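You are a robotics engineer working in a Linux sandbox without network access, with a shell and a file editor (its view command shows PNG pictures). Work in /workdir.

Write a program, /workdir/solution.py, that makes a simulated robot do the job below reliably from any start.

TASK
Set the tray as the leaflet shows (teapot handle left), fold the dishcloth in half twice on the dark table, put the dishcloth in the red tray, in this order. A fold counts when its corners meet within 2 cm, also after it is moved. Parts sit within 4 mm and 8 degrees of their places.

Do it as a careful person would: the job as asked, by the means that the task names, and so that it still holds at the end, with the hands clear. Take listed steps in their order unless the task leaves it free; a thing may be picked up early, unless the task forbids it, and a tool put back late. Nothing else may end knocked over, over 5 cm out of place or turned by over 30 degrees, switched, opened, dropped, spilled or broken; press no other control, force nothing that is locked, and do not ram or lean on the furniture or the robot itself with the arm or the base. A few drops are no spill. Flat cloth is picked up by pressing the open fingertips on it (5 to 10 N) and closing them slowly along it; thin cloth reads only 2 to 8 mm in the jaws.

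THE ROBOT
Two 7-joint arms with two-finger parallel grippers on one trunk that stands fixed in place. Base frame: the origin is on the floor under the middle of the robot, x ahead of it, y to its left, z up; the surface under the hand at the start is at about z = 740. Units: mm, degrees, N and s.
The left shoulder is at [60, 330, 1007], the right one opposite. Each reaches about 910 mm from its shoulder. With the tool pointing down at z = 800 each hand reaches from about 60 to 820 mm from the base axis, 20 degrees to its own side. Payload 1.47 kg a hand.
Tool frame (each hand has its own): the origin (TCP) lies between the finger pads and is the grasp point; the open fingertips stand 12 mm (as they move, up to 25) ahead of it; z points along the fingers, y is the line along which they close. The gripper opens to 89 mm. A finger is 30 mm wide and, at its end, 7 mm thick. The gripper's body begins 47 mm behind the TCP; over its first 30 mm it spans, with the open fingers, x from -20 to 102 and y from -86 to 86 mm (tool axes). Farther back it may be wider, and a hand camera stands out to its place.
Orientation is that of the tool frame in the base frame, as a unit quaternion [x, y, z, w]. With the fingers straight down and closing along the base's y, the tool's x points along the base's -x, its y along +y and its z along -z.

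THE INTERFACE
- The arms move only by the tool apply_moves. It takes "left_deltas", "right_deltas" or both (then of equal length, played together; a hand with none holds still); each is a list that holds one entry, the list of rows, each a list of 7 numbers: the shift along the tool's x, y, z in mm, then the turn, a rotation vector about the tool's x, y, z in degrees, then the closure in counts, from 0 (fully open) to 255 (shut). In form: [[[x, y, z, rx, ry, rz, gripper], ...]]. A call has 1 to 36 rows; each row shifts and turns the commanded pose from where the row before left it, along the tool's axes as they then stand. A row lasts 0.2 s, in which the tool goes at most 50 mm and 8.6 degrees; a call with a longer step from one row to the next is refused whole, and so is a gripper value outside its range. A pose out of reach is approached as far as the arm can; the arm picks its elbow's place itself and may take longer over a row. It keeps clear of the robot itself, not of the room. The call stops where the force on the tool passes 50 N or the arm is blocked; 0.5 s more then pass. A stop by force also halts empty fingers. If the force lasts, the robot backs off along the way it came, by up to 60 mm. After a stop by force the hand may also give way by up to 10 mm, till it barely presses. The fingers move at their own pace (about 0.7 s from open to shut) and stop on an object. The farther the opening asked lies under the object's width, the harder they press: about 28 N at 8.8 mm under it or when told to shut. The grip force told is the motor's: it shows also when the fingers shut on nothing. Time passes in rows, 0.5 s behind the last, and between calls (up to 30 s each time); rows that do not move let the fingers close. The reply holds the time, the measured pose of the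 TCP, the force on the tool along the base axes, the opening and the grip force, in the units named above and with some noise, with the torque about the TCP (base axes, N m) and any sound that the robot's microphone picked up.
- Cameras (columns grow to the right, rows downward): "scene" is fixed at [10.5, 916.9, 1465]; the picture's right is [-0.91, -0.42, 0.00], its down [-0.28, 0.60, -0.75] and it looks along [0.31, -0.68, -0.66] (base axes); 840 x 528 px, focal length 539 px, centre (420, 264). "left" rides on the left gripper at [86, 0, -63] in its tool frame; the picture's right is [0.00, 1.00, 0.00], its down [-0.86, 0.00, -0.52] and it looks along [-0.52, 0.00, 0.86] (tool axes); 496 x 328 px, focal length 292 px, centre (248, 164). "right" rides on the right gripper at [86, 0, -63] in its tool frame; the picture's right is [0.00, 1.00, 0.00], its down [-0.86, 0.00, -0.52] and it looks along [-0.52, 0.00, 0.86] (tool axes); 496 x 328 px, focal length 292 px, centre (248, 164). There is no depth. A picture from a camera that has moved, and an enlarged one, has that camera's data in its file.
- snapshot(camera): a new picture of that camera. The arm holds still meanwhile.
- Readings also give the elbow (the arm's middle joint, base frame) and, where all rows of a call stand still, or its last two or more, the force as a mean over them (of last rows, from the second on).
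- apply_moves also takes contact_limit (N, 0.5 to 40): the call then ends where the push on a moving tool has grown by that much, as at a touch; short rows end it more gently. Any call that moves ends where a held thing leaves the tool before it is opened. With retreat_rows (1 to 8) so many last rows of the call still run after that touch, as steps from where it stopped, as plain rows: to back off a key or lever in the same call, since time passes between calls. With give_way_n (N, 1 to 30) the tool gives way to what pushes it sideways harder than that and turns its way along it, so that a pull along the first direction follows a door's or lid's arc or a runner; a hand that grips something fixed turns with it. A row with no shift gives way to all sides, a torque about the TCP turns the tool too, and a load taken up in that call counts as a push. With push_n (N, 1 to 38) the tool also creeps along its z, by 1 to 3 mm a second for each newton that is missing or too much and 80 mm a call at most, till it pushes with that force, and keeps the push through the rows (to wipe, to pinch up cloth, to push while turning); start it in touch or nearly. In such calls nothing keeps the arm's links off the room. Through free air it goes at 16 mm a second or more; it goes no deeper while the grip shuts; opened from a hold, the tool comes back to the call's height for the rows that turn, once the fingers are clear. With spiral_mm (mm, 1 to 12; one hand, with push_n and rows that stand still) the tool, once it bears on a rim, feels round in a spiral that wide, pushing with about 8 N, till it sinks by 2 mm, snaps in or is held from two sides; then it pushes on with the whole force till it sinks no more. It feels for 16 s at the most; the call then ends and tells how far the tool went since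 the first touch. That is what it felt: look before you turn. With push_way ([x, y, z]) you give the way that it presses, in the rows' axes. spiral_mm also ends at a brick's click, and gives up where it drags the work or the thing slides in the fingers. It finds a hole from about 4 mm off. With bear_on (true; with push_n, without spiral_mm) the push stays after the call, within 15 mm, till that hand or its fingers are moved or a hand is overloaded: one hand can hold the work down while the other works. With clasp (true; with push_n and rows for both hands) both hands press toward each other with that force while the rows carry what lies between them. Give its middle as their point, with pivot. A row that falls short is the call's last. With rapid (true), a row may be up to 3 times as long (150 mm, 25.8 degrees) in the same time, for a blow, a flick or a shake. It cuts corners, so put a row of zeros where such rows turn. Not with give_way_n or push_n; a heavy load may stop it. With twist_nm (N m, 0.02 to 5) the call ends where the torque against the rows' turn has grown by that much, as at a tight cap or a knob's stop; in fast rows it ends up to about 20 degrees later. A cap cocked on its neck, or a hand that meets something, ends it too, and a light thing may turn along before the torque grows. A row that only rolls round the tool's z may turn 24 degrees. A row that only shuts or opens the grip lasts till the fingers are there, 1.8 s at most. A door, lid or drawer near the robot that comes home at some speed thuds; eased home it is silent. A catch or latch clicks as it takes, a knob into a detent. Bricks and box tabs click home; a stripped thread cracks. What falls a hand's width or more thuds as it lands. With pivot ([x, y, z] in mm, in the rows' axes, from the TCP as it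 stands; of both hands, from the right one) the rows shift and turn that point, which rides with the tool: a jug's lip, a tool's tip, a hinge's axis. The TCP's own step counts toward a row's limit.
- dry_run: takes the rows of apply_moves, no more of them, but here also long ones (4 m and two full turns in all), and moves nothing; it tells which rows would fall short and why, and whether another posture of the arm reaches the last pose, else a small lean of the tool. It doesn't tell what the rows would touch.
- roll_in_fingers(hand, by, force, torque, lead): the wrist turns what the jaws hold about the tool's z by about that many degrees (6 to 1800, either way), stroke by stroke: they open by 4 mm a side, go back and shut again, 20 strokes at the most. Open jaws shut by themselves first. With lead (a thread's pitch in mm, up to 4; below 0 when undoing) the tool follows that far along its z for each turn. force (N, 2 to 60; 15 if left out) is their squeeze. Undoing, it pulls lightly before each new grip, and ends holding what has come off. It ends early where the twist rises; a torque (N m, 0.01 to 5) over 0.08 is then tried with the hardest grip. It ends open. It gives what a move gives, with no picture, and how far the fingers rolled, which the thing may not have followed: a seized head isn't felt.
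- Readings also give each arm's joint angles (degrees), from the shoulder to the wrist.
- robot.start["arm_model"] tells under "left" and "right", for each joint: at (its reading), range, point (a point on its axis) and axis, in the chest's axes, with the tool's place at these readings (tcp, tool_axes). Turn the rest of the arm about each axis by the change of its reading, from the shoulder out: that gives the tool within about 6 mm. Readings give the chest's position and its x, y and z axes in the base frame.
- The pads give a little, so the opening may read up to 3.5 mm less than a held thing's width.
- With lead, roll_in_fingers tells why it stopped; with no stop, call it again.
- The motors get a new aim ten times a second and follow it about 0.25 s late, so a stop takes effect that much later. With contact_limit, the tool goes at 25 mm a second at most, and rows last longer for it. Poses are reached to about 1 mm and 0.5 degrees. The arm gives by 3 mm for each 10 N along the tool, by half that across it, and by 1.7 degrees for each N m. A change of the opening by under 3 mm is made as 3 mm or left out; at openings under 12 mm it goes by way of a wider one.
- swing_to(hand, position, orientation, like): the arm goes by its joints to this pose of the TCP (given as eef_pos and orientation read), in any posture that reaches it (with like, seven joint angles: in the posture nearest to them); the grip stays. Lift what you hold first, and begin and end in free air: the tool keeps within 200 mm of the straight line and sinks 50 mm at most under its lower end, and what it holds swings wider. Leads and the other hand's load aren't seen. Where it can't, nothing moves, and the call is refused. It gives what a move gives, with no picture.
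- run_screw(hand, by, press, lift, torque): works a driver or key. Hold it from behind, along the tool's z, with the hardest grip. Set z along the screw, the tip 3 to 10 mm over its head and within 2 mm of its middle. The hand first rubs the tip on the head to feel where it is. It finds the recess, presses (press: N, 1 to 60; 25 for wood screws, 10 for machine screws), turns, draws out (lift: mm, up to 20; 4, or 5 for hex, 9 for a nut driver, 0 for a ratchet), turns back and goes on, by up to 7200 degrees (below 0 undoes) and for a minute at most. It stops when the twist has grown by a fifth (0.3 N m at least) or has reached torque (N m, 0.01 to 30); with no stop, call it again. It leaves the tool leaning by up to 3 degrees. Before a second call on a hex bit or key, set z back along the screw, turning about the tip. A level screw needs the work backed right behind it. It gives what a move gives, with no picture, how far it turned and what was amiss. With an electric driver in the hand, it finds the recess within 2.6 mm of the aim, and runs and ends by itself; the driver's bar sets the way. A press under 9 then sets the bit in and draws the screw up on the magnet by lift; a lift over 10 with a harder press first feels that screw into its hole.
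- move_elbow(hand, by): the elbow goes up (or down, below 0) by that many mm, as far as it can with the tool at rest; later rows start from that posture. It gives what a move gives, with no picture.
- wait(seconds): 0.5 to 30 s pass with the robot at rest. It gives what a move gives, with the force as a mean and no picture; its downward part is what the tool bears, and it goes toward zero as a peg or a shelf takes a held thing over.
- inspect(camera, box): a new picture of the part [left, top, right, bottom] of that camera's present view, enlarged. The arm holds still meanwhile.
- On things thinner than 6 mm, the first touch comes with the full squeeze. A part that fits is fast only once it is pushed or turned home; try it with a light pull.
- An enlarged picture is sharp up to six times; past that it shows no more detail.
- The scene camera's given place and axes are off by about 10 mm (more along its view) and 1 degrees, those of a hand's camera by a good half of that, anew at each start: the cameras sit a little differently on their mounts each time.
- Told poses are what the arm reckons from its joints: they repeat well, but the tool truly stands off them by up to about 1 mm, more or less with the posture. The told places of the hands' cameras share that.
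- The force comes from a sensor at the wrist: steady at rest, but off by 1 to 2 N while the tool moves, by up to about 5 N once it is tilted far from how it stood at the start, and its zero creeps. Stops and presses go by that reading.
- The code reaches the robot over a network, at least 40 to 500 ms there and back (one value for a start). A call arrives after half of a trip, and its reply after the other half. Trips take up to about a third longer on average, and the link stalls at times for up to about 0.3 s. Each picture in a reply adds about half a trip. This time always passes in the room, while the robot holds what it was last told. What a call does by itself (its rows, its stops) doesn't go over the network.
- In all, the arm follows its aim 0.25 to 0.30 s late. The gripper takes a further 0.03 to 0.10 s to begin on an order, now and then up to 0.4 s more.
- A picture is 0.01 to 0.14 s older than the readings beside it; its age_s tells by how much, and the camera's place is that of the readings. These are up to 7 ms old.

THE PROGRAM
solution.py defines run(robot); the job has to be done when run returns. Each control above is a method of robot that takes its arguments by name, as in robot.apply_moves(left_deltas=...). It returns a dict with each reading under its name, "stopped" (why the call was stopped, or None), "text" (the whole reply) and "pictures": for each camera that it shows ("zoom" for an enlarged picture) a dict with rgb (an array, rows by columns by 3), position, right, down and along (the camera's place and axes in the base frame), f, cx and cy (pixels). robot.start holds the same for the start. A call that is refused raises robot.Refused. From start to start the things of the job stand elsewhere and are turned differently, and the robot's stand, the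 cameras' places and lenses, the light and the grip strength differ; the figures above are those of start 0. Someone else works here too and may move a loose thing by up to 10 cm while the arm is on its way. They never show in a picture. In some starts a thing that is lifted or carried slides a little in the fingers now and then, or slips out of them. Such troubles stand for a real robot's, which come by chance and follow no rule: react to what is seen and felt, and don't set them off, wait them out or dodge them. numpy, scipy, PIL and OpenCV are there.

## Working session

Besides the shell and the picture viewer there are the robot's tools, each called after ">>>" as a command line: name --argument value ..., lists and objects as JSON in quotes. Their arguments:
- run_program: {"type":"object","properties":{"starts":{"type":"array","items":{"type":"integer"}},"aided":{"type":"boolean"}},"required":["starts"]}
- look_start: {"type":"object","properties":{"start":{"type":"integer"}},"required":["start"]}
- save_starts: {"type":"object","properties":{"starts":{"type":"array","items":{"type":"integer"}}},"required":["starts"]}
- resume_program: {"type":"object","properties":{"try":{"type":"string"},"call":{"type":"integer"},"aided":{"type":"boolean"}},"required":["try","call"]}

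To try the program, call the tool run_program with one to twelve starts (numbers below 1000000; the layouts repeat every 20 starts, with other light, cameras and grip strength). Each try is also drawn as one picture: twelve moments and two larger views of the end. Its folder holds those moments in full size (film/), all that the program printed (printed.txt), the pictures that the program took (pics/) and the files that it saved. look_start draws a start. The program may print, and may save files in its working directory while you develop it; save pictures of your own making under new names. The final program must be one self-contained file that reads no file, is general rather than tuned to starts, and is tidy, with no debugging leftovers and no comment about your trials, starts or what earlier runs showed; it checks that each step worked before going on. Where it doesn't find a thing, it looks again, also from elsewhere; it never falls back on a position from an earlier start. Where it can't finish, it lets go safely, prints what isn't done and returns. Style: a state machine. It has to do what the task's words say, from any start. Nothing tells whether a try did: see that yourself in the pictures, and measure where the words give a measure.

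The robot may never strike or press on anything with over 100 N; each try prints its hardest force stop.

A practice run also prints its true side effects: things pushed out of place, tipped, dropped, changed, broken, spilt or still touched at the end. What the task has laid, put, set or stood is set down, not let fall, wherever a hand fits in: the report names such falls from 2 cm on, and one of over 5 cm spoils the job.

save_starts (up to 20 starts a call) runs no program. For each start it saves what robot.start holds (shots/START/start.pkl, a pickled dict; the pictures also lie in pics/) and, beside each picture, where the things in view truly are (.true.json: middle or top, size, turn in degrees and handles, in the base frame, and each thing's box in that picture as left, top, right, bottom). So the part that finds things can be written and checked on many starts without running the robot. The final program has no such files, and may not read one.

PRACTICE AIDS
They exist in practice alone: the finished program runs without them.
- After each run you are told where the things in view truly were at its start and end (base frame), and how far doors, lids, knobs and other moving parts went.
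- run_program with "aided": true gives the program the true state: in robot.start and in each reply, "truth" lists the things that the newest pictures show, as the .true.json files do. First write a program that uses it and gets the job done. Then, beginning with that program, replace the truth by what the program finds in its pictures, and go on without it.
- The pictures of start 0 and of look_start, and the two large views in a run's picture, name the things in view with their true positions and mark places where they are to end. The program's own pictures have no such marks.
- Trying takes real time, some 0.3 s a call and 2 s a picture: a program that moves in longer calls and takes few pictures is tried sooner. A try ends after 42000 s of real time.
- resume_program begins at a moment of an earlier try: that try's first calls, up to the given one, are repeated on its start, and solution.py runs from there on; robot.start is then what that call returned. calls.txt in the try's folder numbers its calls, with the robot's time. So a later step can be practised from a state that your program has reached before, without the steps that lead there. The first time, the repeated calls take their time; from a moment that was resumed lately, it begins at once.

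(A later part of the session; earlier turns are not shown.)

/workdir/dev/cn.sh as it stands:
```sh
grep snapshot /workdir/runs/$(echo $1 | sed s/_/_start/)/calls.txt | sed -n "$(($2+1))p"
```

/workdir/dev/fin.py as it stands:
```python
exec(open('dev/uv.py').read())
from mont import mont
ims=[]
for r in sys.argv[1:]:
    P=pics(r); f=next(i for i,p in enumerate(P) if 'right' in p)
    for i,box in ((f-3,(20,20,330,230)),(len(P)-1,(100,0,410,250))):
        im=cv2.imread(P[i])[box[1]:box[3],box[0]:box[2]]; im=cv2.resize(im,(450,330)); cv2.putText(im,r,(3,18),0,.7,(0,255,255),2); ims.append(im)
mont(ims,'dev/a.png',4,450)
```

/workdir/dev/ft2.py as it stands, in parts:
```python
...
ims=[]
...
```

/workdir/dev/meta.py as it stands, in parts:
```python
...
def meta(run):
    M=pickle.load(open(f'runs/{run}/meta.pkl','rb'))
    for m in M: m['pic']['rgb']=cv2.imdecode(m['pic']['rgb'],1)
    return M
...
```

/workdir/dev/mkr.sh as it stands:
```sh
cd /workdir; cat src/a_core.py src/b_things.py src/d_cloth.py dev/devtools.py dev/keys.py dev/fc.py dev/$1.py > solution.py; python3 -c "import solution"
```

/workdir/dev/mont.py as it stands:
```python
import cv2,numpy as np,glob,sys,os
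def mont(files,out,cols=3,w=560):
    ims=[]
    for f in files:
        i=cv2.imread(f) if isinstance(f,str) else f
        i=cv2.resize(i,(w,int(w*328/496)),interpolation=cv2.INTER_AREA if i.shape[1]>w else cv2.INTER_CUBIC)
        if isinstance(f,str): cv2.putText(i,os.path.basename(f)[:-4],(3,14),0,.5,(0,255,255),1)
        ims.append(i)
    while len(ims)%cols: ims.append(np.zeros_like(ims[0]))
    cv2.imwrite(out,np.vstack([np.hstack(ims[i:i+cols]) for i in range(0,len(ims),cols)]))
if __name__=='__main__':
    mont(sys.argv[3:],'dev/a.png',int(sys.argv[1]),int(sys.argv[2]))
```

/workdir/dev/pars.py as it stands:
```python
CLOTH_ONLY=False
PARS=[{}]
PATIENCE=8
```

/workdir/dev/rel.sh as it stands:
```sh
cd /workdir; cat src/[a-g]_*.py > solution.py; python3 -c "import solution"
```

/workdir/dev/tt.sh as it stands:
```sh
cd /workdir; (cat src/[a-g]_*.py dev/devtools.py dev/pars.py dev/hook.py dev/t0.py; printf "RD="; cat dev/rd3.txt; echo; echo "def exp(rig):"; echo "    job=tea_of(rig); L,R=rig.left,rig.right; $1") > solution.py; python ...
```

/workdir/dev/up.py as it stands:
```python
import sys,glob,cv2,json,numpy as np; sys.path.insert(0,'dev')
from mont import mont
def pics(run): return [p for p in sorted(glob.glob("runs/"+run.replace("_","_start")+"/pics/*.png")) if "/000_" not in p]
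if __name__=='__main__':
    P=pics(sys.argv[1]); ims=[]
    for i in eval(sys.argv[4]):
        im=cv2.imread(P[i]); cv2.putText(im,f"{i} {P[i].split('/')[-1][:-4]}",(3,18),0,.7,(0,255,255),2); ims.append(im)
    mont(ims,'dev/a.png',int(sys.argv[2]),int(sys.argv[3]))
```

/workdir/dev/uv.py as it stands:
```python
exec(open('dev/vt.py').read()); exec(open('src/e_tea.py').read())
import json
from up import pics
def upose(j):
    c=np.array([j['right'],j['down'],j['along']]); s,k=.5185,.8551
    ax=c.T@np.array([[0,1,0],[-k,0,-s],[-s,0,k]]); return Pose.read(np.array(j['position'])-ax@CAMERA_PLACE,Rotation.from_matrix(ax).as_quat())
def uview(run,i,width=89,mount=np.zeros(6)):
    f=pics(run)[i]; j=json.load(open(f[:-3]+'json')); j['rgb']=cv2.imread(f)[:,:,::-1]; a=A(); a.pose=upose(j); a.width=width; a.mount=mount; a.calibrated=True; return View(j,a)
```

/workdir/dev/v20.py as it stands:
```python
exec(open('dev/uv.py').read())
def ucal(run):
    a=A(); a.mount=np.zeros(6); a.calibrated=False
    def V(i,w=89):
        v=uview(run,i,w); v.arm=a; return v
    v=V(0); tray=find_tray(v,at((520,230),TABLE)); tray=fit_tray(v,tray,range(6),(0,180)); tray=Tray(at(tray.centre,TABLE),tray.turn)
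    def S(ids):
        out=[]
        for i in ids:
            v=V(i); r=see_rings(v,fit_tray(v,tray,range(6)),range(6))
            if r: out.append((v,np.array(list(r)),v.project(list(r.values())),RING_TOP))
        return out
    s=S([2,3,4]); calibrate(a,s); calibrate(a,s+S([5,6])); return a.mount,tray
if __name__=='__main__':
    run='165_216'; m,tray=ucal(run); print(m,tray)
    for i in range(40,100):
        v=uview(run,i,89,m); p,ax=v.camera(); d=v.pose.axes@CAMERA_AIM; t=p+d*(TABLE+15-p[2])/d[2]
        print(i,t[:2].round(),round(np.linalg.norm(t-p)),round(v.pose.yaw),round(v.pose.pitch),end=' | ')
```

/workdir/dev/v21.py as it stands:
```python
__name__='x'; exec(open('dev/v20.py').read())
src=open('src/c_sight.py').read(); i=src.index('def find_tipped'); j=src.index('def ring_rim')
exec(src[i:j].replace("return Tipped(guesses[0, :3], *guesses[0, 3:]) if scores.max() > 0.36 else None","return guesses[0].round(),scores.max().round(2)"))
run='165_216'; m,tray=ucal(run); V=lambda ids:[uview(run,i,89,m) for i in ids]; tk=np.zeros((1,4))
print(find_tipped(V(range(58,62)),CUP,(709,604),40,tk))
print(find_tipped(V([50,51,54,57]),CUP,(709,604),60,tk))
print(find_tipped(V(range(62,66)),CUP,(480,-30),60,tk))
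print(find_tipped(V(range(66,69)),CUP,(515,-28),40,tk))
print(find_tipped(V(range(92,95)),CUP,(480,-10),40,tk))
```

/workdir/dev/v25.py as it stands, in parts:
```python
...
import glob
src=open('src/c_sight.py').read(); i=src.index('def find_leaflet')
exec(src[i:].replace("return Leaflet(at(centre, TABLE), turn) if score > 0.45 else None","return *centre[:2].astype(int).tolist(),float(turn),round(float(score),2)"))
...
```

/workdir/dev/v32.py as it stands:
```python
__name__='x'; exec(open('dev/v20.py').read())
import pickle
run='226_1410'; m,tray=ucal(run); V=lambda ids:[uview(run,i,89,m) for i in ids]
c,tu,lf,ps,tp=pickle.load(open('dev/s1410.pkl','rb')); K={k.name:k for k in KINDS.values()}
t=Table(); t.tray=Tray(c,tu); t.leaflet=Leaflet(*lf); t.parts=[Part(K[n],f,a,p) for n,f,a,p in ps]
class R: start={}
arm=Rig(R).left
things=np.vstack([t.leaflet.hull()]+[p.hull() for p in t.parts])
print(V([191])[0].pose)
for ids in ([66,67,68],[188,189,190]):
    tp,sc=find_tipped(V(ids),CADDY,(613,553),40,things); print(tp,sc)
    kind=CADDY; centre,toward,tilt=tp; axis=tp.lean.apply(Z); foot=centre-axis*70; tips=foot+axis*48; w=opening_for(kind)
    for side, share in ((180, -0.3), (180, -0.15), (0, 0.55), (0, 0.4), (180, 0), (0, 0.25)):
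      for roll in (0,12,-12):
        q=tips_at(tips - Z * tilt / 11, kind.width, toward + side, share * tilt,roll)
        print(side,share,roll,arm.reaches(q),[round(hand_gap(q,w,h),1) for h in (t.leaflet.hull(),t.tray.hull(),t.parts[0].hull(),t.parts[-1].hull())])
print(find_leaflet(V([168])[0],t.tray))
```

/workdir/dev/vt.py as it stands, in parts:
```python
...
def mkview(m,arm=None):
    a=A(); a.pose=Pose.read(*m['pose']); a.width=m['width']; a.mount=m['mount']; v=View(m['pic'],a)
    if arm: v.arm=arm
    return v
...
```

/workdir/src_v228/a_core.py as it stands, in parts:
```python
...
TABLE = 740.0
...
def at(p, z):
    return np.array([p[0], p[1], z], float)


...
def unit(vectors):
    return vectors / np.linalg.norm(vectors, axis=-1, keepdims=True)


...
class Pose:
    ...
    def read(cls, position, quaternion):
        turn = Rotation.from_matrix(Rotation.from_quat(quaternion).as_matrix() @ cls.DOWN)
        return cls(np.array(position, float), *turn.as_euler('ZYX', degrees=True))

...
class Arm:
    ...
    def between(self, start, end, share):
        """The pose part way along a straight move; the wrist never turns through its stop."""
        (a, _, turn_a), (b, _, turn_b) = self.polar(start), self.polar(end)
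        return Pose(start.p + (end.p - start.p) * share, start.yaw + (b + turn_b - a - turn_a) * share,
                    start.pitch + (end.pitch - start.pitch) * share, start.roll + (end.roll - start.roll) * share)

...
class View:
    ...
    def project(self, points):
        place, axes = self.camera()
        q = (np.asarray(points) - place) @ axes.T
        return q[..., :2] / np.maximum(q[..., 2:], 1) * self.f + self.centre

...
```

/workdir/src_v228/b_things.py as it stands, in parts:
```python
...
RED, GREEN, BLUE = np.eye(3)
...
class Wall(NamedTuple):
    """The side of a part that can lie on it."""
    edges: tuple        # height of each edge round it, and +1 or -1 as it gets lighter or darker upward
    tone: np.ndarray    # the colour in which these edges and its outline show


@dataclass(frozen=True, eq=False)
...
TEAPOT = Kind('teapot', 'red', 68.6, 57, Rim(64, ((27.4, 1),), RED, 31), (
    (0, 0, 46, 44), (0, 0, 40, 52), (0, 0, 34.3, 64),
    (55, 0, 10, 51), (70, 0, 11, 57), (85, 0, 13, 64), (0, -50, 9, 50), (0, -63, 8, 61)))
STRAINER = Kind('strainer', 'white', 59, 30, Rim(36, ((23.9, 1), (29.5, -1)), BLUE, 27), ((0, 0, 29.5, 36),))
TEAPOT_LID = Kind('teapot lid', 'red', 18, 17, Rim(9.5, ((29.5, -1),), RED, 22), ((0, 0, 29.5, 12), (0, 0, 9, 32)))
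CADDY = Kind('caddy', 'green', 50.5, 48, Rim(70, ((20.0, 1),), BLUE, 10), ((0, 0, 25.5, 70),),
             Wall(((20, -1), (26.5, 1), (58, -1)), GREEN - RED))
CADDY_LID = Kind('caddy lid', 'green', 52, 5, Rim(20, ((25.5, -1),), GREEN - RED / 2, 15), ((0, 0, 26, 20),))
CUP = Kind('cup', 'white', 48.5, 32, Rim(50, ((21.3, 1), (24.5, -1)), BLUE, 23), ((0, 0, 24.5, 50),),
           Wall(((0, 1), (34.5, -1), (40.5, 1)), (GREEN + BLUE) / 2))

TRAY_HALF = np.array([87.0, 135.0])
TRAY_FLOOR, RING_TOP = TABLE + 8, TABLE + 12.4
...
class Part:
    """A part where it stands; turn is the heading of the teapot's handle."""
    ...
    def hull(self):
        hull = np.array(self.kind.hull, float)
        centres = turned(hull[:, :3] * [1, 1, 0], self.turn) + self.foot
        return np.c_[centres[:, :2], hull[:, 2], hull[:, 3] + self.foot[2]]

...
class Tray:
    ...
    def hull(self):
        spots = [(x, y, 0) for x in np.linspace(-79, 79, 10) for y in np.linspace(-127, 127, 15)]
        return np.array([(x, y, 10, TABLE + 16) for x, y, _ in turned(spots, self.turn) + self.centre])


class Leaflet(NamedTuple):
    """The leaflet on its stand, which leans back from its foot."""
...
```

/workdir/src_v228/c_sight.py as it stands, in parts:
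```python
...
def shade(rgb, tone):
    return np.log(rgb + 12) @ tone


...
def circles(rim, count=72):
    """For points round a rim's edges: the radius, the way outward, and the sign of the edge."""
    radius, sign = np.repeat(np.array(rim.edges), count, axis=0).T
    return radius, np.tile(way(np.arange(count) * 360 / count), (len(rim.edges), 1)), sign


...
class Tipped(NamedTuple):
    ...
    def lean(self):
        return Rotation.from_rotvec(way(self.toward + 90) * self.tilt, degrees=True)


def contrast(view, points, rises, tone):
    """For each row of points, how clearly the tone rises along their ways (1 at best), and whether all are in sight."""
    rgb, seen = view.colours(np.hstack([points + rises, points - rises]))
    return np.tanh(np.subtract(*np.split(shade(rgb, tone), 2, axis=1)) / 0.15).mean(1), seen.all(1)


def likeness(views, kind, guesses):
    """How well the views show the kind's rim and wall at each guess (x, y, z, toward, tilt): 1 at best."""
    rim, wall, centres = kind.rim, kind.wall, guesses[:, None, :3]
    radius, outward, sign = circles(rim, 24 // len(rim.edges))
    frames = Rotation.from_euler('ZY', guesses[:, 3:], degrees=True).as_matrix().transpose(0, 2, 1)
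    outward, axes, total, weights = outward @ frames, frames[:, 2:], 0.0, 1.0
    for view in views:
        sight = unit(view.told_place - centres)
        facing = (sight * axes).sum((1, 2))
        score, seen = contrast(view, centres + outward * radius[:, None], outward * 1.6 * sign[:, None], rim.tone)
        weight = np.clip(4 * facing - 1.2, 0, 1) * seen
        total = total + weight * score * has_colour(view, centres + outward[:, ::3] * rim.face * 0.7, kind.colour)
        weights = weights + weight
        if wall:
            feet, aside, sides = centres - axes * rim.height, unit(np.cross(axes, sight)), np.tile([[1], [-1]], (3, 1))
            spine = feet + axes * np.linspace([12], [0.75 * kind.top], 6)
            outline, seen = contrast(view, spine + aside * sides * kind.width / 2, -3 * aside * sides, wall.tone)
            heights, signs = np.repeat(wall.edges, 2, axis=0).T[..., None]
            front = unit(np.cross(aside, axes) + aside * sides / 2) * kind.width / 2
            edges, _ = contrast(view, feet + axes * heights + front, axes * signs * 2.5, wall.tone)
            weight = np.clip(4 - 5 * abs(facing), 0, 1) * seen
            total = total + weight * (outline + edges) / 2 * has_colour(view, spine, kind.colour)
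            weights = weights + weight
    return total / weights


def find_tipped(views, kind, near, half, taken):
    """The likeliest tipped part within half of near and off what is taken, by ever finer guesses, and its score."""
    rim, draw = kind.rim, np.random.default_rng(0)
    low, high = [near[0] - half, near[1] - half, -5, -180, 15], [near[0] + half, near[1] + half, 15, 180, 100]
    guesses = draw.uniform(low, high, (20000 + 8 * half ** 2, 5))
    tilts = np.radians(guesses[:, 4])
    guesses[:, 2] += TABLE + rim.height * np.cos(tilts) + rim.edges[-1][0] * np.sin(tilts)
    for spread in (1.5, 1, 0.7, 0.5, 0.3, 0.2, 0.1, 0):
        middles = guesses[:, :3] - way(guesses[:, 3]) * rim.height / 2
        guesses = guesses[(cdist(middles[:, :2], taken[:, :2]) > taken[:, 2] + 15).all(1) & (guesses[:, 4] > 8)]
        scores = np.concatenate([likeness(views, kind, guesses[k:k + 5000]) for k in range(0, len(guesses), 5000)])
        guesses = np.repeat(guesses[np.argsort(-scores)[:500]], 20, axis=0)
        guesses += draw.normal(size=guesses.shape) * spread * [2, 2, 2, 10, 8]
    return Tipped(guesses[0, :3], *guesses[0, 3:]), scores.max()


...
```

View /workdir/dev/a.png

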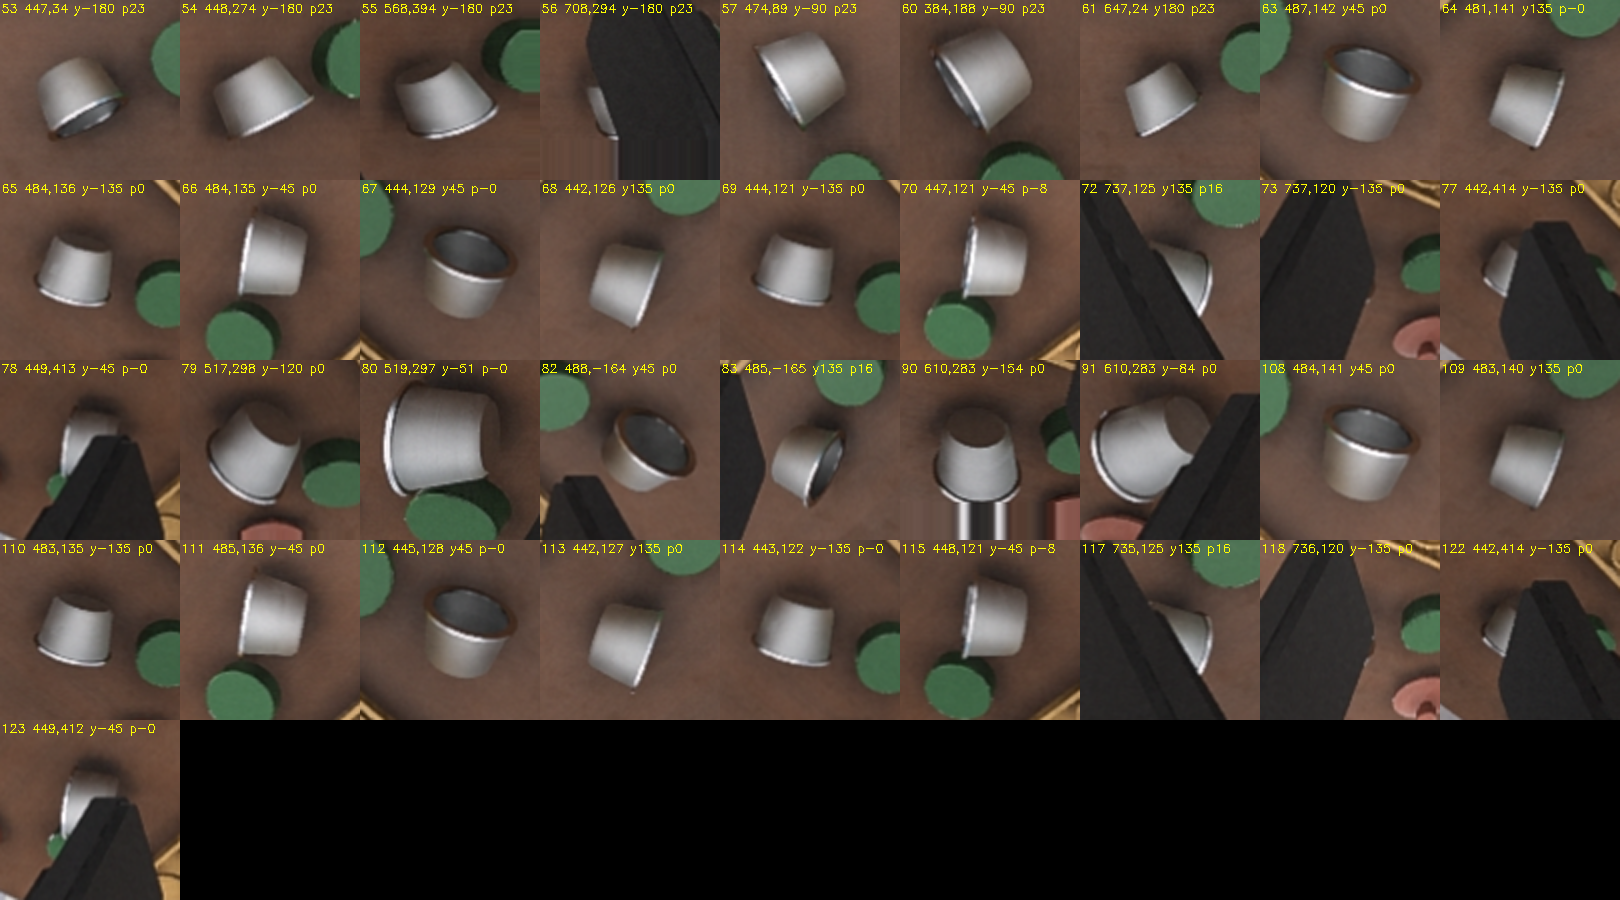

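```bash
cd /workdir && python3 - <<'E'
import sys; sys.path.insert(0,'dev'); from sub import *
sub('b_things.py','''    tone: np.ndarray    # the colour in which these edges and its outline show
''','''    tone: np.ndarray    # the colour in which these edges and its outline show
    radii: tuple        # at the foot and at the rim
''')
sub('b_things.py','''((0, 0, 29.5, 36),))
TEAPOT_LID''','''((0, 0, 29.5, 36),),
                Wall(((0, 1), (36, -1)), BLUE, (17.5, 26)))
TEAPOT_LID''')
sub('b_things.py','(58, -1)), GREEN - RED))','(58, -1)), GREEN - RED, (25.2, 25.2)))')
sub('b_things.py','(GREEN + BLUE) / 2))\n\nTRAY','(GREEN + BLUE) / 2, (24.2, 24.2)))\n\nTRAY')
between('c_sight.py','            spine = feet','            weight = np.clip(4 - 5','''            levels, (heights, signs) = np.linspace([8], [0.75 * kind.top], 6), np.repeat(wall.edges, 2, 0).T[..., None]
            spine, flank = feet + axes * levels, aside * sides * np.interp(levels, (0, rim.height), wall.radii)
            outline, seen = contrast(view, spine + flank, -3 * aside * sides, wall.tone)
            front = unit(np.cross(aside, axes) + aside * sides[:len(signs)] / 2)
            front *= np.interp(heights, (0, rim.height), wall.radii)
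            edges, _ = contrast(view, feet + axes * heights + front, axes * signs * 2.5, wall.tone)
''')
sub('c_sight.py','np.linspace([8]','np.linspace([12]')
E
cat > dev/v38.py <<'E'
__name__='x'; exec(open('dev/v20.py').read())
run='229_1625'; m=np.array([0.57, 0.06, -7.11, -0.07, -0.01, 0.13]); V=lambda ids:[uview(run,i,89,m) for i in ids]
ps=[Part(k,at(p,TABLE)) for k,p in ((TEAPOT_LID,(352,-30)),(CADDY,(577,-61)),(CADDY_LID,(438,27)),(CUP,(504,313)),(CUP,(345,348)),(CUP,(607,304)),(CUP,(635,379)))]+[Part(TEAPOT,at((619,145),748),90)]
tk=np.vstack([p.hull() for p in ps]+[Leaflet(at((750,78),740),1).hull()])
for ids,spot,h in ((range(63,67),(485,140),160),(range(67,71),(445,125),160),(range(108,112),(485,140),160),(range(198,202),(445,125),160),(range(286,290),(445,125),160),(range(71,75),(735,125),160),(range(75,79),(445,415),160),(range(79,82),(517,297),40),(range(86,90),(735,415),160),(range(90,93),(609,281),40)):
    t,s=find_tipped(V(ids),STRAINER,spot,h,tk); print(ids,t.centre.round(),round(t.toward),round(t.tilt),round(s,2))
E
python3 dev/v38.py
```

```text
range(63, 67) [402.  93. 769.] -149 84 0.8
range(67, 71) [402.  95. 767.] -150 87 0.78
range(108, 112) [401.  93. 769.] -149 82 0.8
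range(198, 202) [402.  94. 768.] -150 87 0.79
range(286, 290) [402.  94. 768.] -151 87 0.78
range(71, 75) [627. 268. 773.] 12 119 0.41
range(75, 79) [291. 324. 786.] -56 97 0.42
range(79, 82) [513. 256. 766.] -100 131 0.3
range(86, 90) [600. 346. 776.] -191 101 0.42
range(90, 93) [624. 287. 765.] 137 100 0.38
```

```bash
cd /workdir && cat > dev/v39.py <<'E'
exec(open('dev/v38.py').read().split('for ids,spot')[0])
for radii,top in (((19,25),36),((20,25),36),((19,27),36),((20,27),36),((19,25),34),((18,28),36)):
    K=replace(STRAINER,wall=Wall(((0,1),(top,-1)),BLUE,radii)); print(radii,top,end=': ')
    for ids in (range(63,67),range(67,71),(63,64,66),(82,83,53)):
        t,s=find_tipped(V(ids),K,(402,94),40,tk); print((t.centre-t.lean.apply(Z)*18).round(),round(t.toward),round(t.tilt),round(s,2),end=' | ')
    print()
E
python3 dev/v39.py; sh dev/cn.sh 229_1625 48
```

```text
(19, 25) 36: [416. 102. 767.] -150 80 0.8 | [410. 101. 771.] 30 119 0.75 | [416. 102. 765.] -151 80 0.75 | [414. 101. 769.] -175 80 0.64 | 
(20, 25) 36: [415. 102. 767.] -150 80 0.8 | [410. 100. 769.] 30 118 0.75 | [415. 102. 765.] -150 80 0.75 | [410. 102. 763.] -186 71 0.63 | 
(19, 27) 36: [415. 102. 766.] -151 81 0.8 | [417. 103. 767.] -150 87 0.78 | [415. 102. 765.] -151 80 0.75 | [415. 100. 768.] -174 82 0.63 | 
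(20, 27) 36: [415. 103. 766.] -151 81 0.8 | [417. 103. 767.] -151 87 0.76 | [415. 102. 766.] -151 80 0.74 | [409.  97. 773.] 6 118 0.63 | 
(19, 25) 34: [415. 101. 769.] -151 80 0.79 | [417. 102. 768.] -149 87 0.78 | [415. 101. 767.] -149 82 0.75 | [416.  96. 779.] -147 76 0.64 | 
(18, 28) 36: [415. 102. 766.] -151 81 0.8 | [417. 103. 767.] -150 87 0.79 | [415. 102. 766.] -151 81 0.75 | [415.  99. 769.] -173 81 0.63 | 
120 237.5 s snapshot
```

```bash
cd /workdir && python3 - <<'E'
import sys; sys.path.insert(0,'dev'); from sub import *
sub('b_things.py','(17.5, 26)','(18, 27.5)')
sub('c_sight.py','''        guesses = guesses[(cdist(middles[:, :2], taken[:, :2]) > taken[:, 2] + 15).all(1) & (guesses[:, 4] > 8)]
''','''        free = (cdist(middles[:, :2], taken[:, :2]) > taken[:, 2] + 15).all(1)
        guesses = guesses[free & (guesses[:, 4] > 8) & (guesses[:, 4] < 105)]
''')
open('dev/rd3.txt','w').write(repr({233.0:dict(mount=[0.57, 0.06, -7.11, -0.07, -0.01, 0.13],tray=[585,125,740],done=1,spots=[[338,55,740],[400,195,740]])}))
E
sed -n 114,120p runs/229_start1625/calls.txt; sh dev/tt.sh "job.lost=at((485,140),TABLE); tgo(job,job.find_tray); rig.left.look('end'); log(tilts(rig))"
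```

```text
114 227.1 s snapshot
115 231.4 s apply_moves
116 231.4 s snapshot
117 234.4 s apply_moves
118 234.5 s snapshot
119 237.5 s apply_moves
120 237.5 s snapshot
```

>>> resume_program --try "229_start1625" --call 118 --aided true

```text
start 1625: the program ran to its end; ended at 481 s after 111 calls; force stops 0; side effects: none; picture: runs/230_start1625/film.png
truly, at the start (base frame, mm): clay teapot middle [386.0, 216.0, 772.0], turned -7.0 degrees; tea strainer middle [338.0, 55.0, 758.0], turned 78.0 degrees; teapot lid middle [352.0, -30.0, 756.0], turned 93.0 degrees; green tea caddy middle [577.0, -61.0, 775.0], turned 97.0 degrees; caddy lid middle [438.0, 27.0, 750.0], turned 71.0 degrees; tasting cup middle [504.0, 313.0, 765.0], turned 44.0 degrees; tasting cup middle [345.0, 348.0, 765.0], turned 137.0 degrees; tasting cup middle [607.0, 304.0, 765.0], turned -170.0 degrees; tasting cup middle [635.0, 379.0, 765.0], turned -80.0 degrees; dishcloth middle [478.0, -239.0, 741.0], its own corners [[303.0, -96.0, 741.0], [302.0, -369.0, 741.0], [645.0, -376.0, 741.0], [646.0, -103.0, 742.0]], 100% lying open; dark table top [630.0, -100.0, 740.0], turned -90.0 degrees; bamboo tea tray middle [585.0, 125.0, 748.0], turned -90.0 degrees; tea tray leaflet middle [850.0, 78.0, 873.0], turned -89.0 degrees; red tray middle [500.0, -500.0, 755.0], turned -90.0 degrees
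truly, at the end (base frame, mm): clay teapot middle [633.0, 172.0, 780.0], turned 177.0 degrees; tea strainer middle [413.0, 100.0, 765.0], turned 66.0 degrees; teapot lid middle [352.0, -30.0, 756.0], turned 93.0 degrees; green tea caddy middle [577.0, -61.0, 775.0], turned 97.0 degrees; caddy lid middle [438.0, 27.0, 750.0], turned 71.0 degrees; tasting cup middle [504.0, 313.0, 765.0], turned 44.0 degrees; tasting cup middle [345.0, 348.0, 765.0], turned 137.0 degrees; tasting cup middle [607.0, 304.0, 765.0], turned -170.0 degrees; tasting cup middle [635.0, 379.0, 765.0], turned -80.0 degrees; dishcloth middle [478.0, -239.0, 741.0], its own corners [[303.0, -96.0, 741.0], [302.0, -369.0, 741.0], [645.0, -376.0, 741.0], [646.0, -103.0, 742.0]], 100% lying open; dark table top [630.0, -100.0, 740.0], turned -90.0 degrees; towel basket top [500.0, -500.0, 745.0], turned -90.0 degrees; bamboo tea tray middle [585.0, 125.0, 748.0], turned -90.0 degrees; red tray middle [500.0, -500.0, 755.0], turned -90.0 degrees; tea tray leaflet middle [850.0, 78.0, 873.0], turned -89.0 degrees
```

```bash
cd /workdir && cat runs/230_start1625/log.txt; sh dev/rel.sh
```

```text
 ft 4 6 79
 ft 3 1 67
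seek_tipped [396.9, 101.4, 768.8] -182.4 92.7 [('rainer', [415.0, 101.0, 765.0], 76)]
TROUBLE take_tipped the fingers did not shut squarely on the strainer 352 pic 22 47.7 88.7 [17.8, -1.1, 46.5, 76]
take_tipped 47.7 -27.5 [('rainer', [416.0, 99.0, 765.0], 78)]
 ft 4 5 79
 ft 3 1 62
seek_tipped [412.9, 112.0, 769.3] 91.2 73.1 [('rainer', [416.0, 99.0, 765.0], 78)]
TROUBLE take_tipped the fingers did not shut squarely on the strainer 481 pic 45 48.5 88.7 [-2.4, -21.5, 33.8, 78]
take_tipped 48.5 -22.4 [('rainer', [413.0, 100.0, 765.0], 78)]
find_ find_ measu surve seek_ take_ recov find_ find_ measu surve seek_ take_ FAIL
[('rainer', [413.0, 100.0, 765.0], 78)]
```

```bash
cd /workdir && cat > dev/v40.py <<'E'
exec(open('dev/uv.py').read())
M=meta('230_start1625'); ims=[]
for i in (19,20,21,42,43,44):
    v=mkview(M[i]); x,y=v.project([415,101,765.])
    a=cv2.getRectSubPix(v.rgb[...,::-1].astype(np.uint8).copy(),(110,110),(x,y)); a=cv2.resize(a,(250,250),interpolation=cv2.INTER_CUBIC)
    b=np.clip(shade(a[...,::-1].astype(float),BLUE-RED)*300+200,0,255).astype(np.uint8); ims.append(np.vstack([a,np.dstack([b]*3)]))
cv2.imwrite('dev/a.png',np.hstack(ims))
E
python3 dev/v40.py; cat dev/ft.py; cat dev/ft2.py | head -30
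```

```text
exec(open('dev/vt.py').read())
from mont import mont
M=meta(sys.argv[1].replace('_','_start')); i,n=int(sys.argv[2]),int(sys.argv[3]); V=[mkview(m) for m in M[i:i+n]]
T={(t['name'],*np.round(np.array(t['centre'])/8)):t for m in M[i-3:i+n] for t in m['truth'] if t['name'] in KINDS}
bad=[t for t in T.values() if t.get('tilt',0)>10][0]; kind=KINDS[bad['name']]
taken=np.vstack([Part(KINDS[t['name']],tfoot(t),t['yaw']-90).hull() for t in T.values() if t.get('tilt',0)<=10])
r=find_tipped(V,kind,np.array(bad['centre'])+[20,-50,0],160,taken); print(bad,r,r and likeness(V,kind,np.array([[*r.centre,r.toward,r.tilt]])))
ims=[]
for v in V:
    im=v.rgb[:,:,::-1].astype(np.uint8).copy()
    if r:
        P=r.centre+Rotation.from_euler('ZY',[r.toward,r.tilt],degrees=True).apply(way(np.arange(0,360,20.))*kind.rim.edges[-1][0])
        for p in v.project(P): cv2.circle(im,tuple(int(q) for q in p),1,(255,0,255),-1)
    ims.append(im)
mont(ims,'dev/a.png',4,380)
exec(open('dev/vt.py').read())
exec(open('src/c_sight.py').read().replace('scores.max() > 0.','scores.max() > 0.00'))
from mont import mont
M=meta('160_start25'); V=[mkview(m) for m in M[34:41]]
r=find_tipped(V,CUP,np.array([471,349,0.]),35,np.zeros((1,4))); print(r, r and likeness(V,CUP,np.array([[*r.centre,r.toward,r.tilt]])))
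for g in ([*r.centre,r.toward,r.tilt],[530.5,190,751.1,-86.8,92.2]):
    g=np.array([g]); print([R1(100*likeness([v],CUP,g)) for v in V],likeness(V[:4],CUP,g)); t=Tipped(g[0,:3],*g[0,3:])
    print([np.median(v.colours((t.centre-t.axis*np.linspace([12],[38],6))[None])[0],axis=1).round().tolist() for v in V])
ims=[]
for v in V:
    im=cv2.resize(v.rgb[:,:,::-1].astype(np.uint8),None,fx=3,fy=3)
    for h in (0,9.5,15.5,50):
        P=r.centre-r.axis*h+Rotation.from_euler('ZY',[r.toward,r.tilt],degrees=True).apply(way(np.arange(0,360,30.))*24.5)
        for p in v.project(P): cv2.circle(im,tuple(int(3*q+1) for q in p),1,(255,0,255),-1)
    c=v.project(r.centre-r.axis*25)*3; ims.append(cv2.getRectSubPix(im,(260,260),tuple(map(float,c))))
mont(ims,'dev/a.png',7,215)
```

View /workdir/dev/a.png

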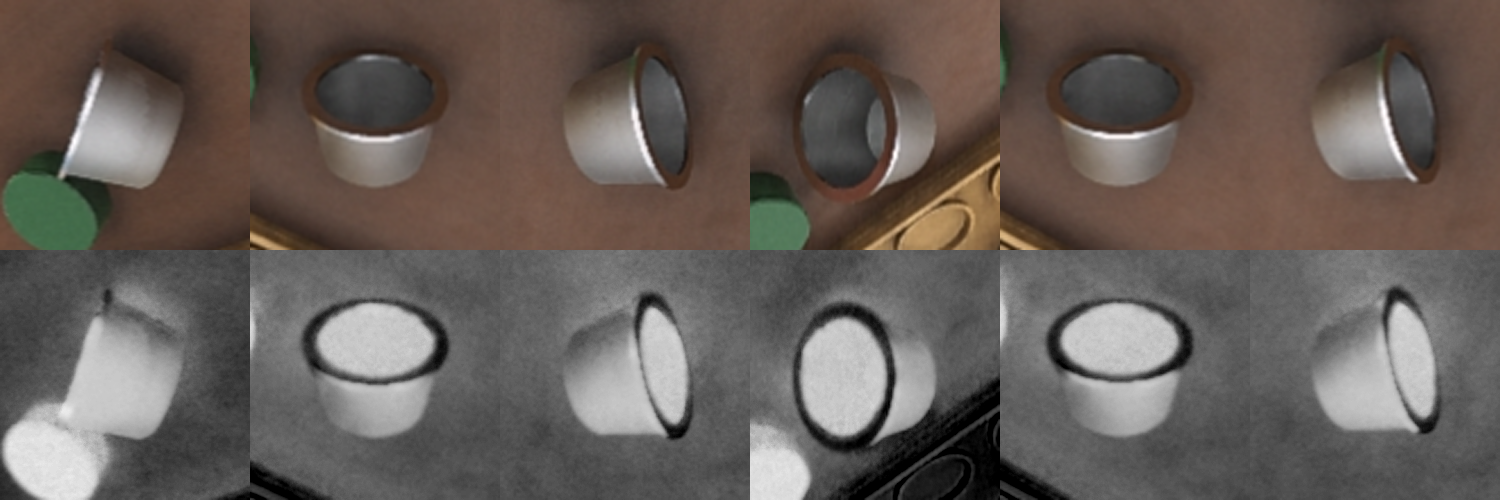

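```bash
cd /workdir && python3 - <<'E'
import sys; sys.path.insert(0,'dev'); from sub import *
sub('b_things.py','''    radii: tuple        # at the foot and at the rim
''','''    radii: tuple        # at the foot and at the rim
    shiny: bool = False
''')
sub('b_things.py','(18, 27.5))','(18, 27.5), shiny=True)')
sub('c_sight.py','''        score, seen = contrast(view, centres + outward * radius[:, None], outward * 1.6 * sign[:, None], rim.tone)
''','''        score, seen = np.max([contrast(view, centres + outward * radius[:, None], outward * 1.6 * sign[:, None], tone)
                              for tone in tones], axis=0)
''')
sub('c_sight.py','''    radius, outward, sign = circles(rim, 24 // len(rim.edges))
''','''    tones = (rim.tone, RED - BLUE) if wall and wall.shiny else (rim.tone,)      # a shiny rim may mirror the table
    radius, outward, sign = circles(rim, 24 // len(rim.edges))
''')
E
cat >> dev/v38.py <<'E'
M=meta('230_start1625')
for ids in ((19,20,21),(42,43,44)):
    t,s=find_tipped([mkview(M[i]) for i in ids],STRAINER,(402,94),40,tk); print(ids,(t.centre-t.lean.apply(Z)*18).round(),round(t.toward),round(t.tilt),round(s,2))
E
python3 dev/v38.py
```

```text
range(63, 67) [400.  94. 769.] -151 80 0.8
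range(67, 71) [402.  94. 768.] -150 87 0.79
range(108, 112) [400.  94. 770.] -152 80 0.8
range(198, 202) [402.  94. 767.] -151 87 0.79
range(286, 290) [401.  93. 769.] -152 86 0.79
range(71, 75) [583. 269. 782.] 169 80 0.41
range(75, 79) [285. 435. 783.] -90 99 0.41
range(79, 82) [542. 281. 774.] 15 84 0.32
range(86, 90) [598. 347. 777.] -191 97 0.44
range(90, 93) [624. 288. 764.] 138 99 0.33
(19, 20, 21) [414. 101. 766.] -152 78 0.7
(42, 43, 44) [415.  99. 765.] -146 77 0.66
```

```bash
cd /workdir && sh dev/tt.sh "job.lost=at((485,140),TABLE); tgo(job,job.find_tray); rig.left.look('end'); log(tilts(rig))"
```

```text
(no output)
```

>>> resume_program --try "229_start1625" --call 118 --aided true

```text
start 1625: the program ran to its end; ended at 461 s after 110 calls; force stops 0; side effects: none; picture: runs/231_start1625/film.png
truly, at the start (base frame, mm): clay teapot middle [386.0, 216.0, 772.0], turned -7.0 degrees; tea strainer middle [338.0, 55.0, 758.0], turned 78.0 degrees; teapot lid middle [352.0, -30.0, 756.0], turned 93.0 degrees; green tea caddy middle [577.0, -61.0, 775.0], turned 97.0 degrees; caddy lid middle [438.0, 27.0, 750.0], turned 71.0 degrees; tasting cup middle [504.0, 313.0, 765.0], turned 44.0 degrees; tasting cup middle [345.0, 348.0, 765.0], turned 137.0 degrees; tasting cup middle [607.0, 304.0, 765.0], turned -170.0 degrees; tasting cup middle [635.0, 379.0, 765.0], turned -80.0 degrees; dishcloth middle [478.0, -239.0, 741.0], its own corners [[303.0, -96.0, 741.0], [302.0, -369.0, 741.0], [645.0, -376.0, 741.0], [646.0, -103.0, 742.0]], 100% lying open; dark table top [630.0, -100.0, 740.0], turned -90.0 degrees; bamboo tea tray middle [585.0, 125.0, 748.0], turned -90.0 degrees; tea tray leaflet middle [850.0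, 78.0, 873.0], turned -89.0 degrees; red tray middle [500.0, -500.0, 755.0], turned -90.0 degrees
truly, at the end (base frame, mm): clay teapot middle [632.0, 171.0, 780.0], turned 177.0 degrees; tea strainer middle [619.0, 146.0, 796.0], turned 143.0 degrees; teapot lid middle [352.0, -30.0, 756.0], turned 93.0 degrees; green tea caddy middle [577.0, -61.0, 775.0], turned 97.0 degrees; caddy lid middle [438.0, 27.0, 750.0], turned 71.0 degrees; tasting cup middle [504.0, 313.0, 765.0], turned 44.0 degrees; tasting cup middle [345.0, 348.0, 765.0], turned 137.0 degrees; tasting cup middle [607.0, 304.0, 765.0], turned -170.0 degrees; tasting cup middle [635.0, 379.0, 765.0], turned -80.0 degrees; dishcloth middle [478.0, -239.0, 741.0], its own corners [[303.0, -96.0, 741.0], [302.0, -369.0, 741.0], [645.0, -376.0, 741.0], [646.0, -103.0, 742.0]], 100% lying open; dark table top [630.0, -100.0, 740.0], turned -90.0 degrees; bamboo tea tray middle [585.0, 125.0, 748.0], turned -90.0 degrees; tea tray leaflet middle [850.0, 78.0, 873.0], turned -89.0 degrees; red tray middle [500.0, -500.0, 755.0], turned -90.0 degrees
```

```bash
cd /workdir && cat runs/231_start1625/log.txt; sh dev/rel.sh
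```

```text
 ft 4 9 79
 ft 3 2 70
seek_tipped [399.8, 92.0, 768.8] 209.0 77.0 [('rainer', [415.0, 101.0, 765.0], 76)]
take_tipped 57.6 -23.1 [('rainer', [415.0, 101.0, 765.0], 77)]
TROUBLE park the strainer had to be stood on a free spot 371 pic 24 75.2 88.7 [15.5, 8.0, 36.7, 77]
park 75.2 54.0 []
find_ find_ measu surve seek_ take_ park recov find_ find_ measu surve choos appro grip carry set_d check OK
[]
```

```bash
cd /workdir && python3 dev/fin.py 229_1609 229_1611 229_1623 229_1617; sh dev/rel.sh; md5sum solution.py; awk 'length>120' solution.py; python3 -m pyflakes solution.py 2>&1 | head
```

```text
c1f349df4523701fdcfb955ece9356cf  solution.py
python3.13: No module named pyflakes
```

View /workdir/dev/a.png

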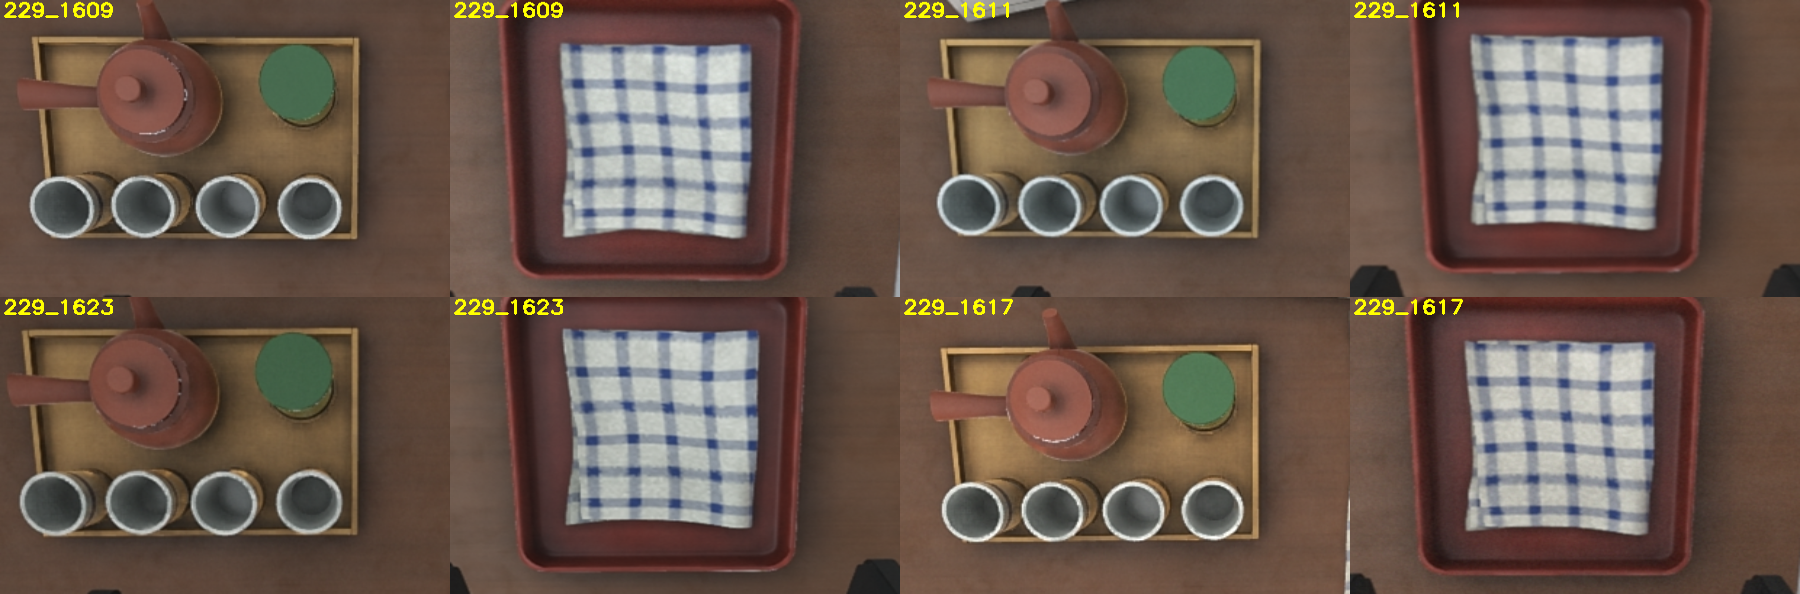

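```bash
cd /workdir && python3 dev/v32.py | grep Tipped; python3 dev/v21.py | cut -c1-200; cp -r src src_v232
```

```text
Tipped(centre=array([613.84256508, 557.73730701, 759.01749988]), toward=np.float64(96.4545315289907), tilt=np.float64(100.21388426842817)) 0.7061991384954682
Tipped(centre=array([613.18497242, 558.52706905, 761.10680563]), toward=np.float64(97.25186889631254), tilt=np.float64(99.36320739769816)) 0.7013867310905879
(Tipped(centre=array([699.39646041, 624.75356478, 785.32105009]), toward=np.float64(78.18877588830541), tilt=np.float64(80.26884657891475)), np.float64(0.4464815456819268))
(Tipped(centre=array([733.20788415, 595.29554249, 766.81626651]), toward=np.float64(-13.122881190526694), tilt=np.float64(87.64092466520381)), np.float64(0.49921605750251774))
(Tipped(centre=array([420.62522026, -55.10736506, 783.54768073]), toward=np.float64(-179.089464928667), tilt=np.float64(84.49706424816286)), np.float64(0.4973590669728627))
(Tipped(centre=array([530.360337  , -34.28923989, 793.53347899]), toward=np.float64(-88.83435762537293), tilt=np.float64(63.838776050470315)), np.float64(0.5213950520907126))
(Tipped(centre=array([492.42250062, -34.64010327, 772.23544503]), toward=np.float64(-92.1475512521765), tilt=np.float64(78.56458305791718)), np.float64(0.47095724588195315))
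```

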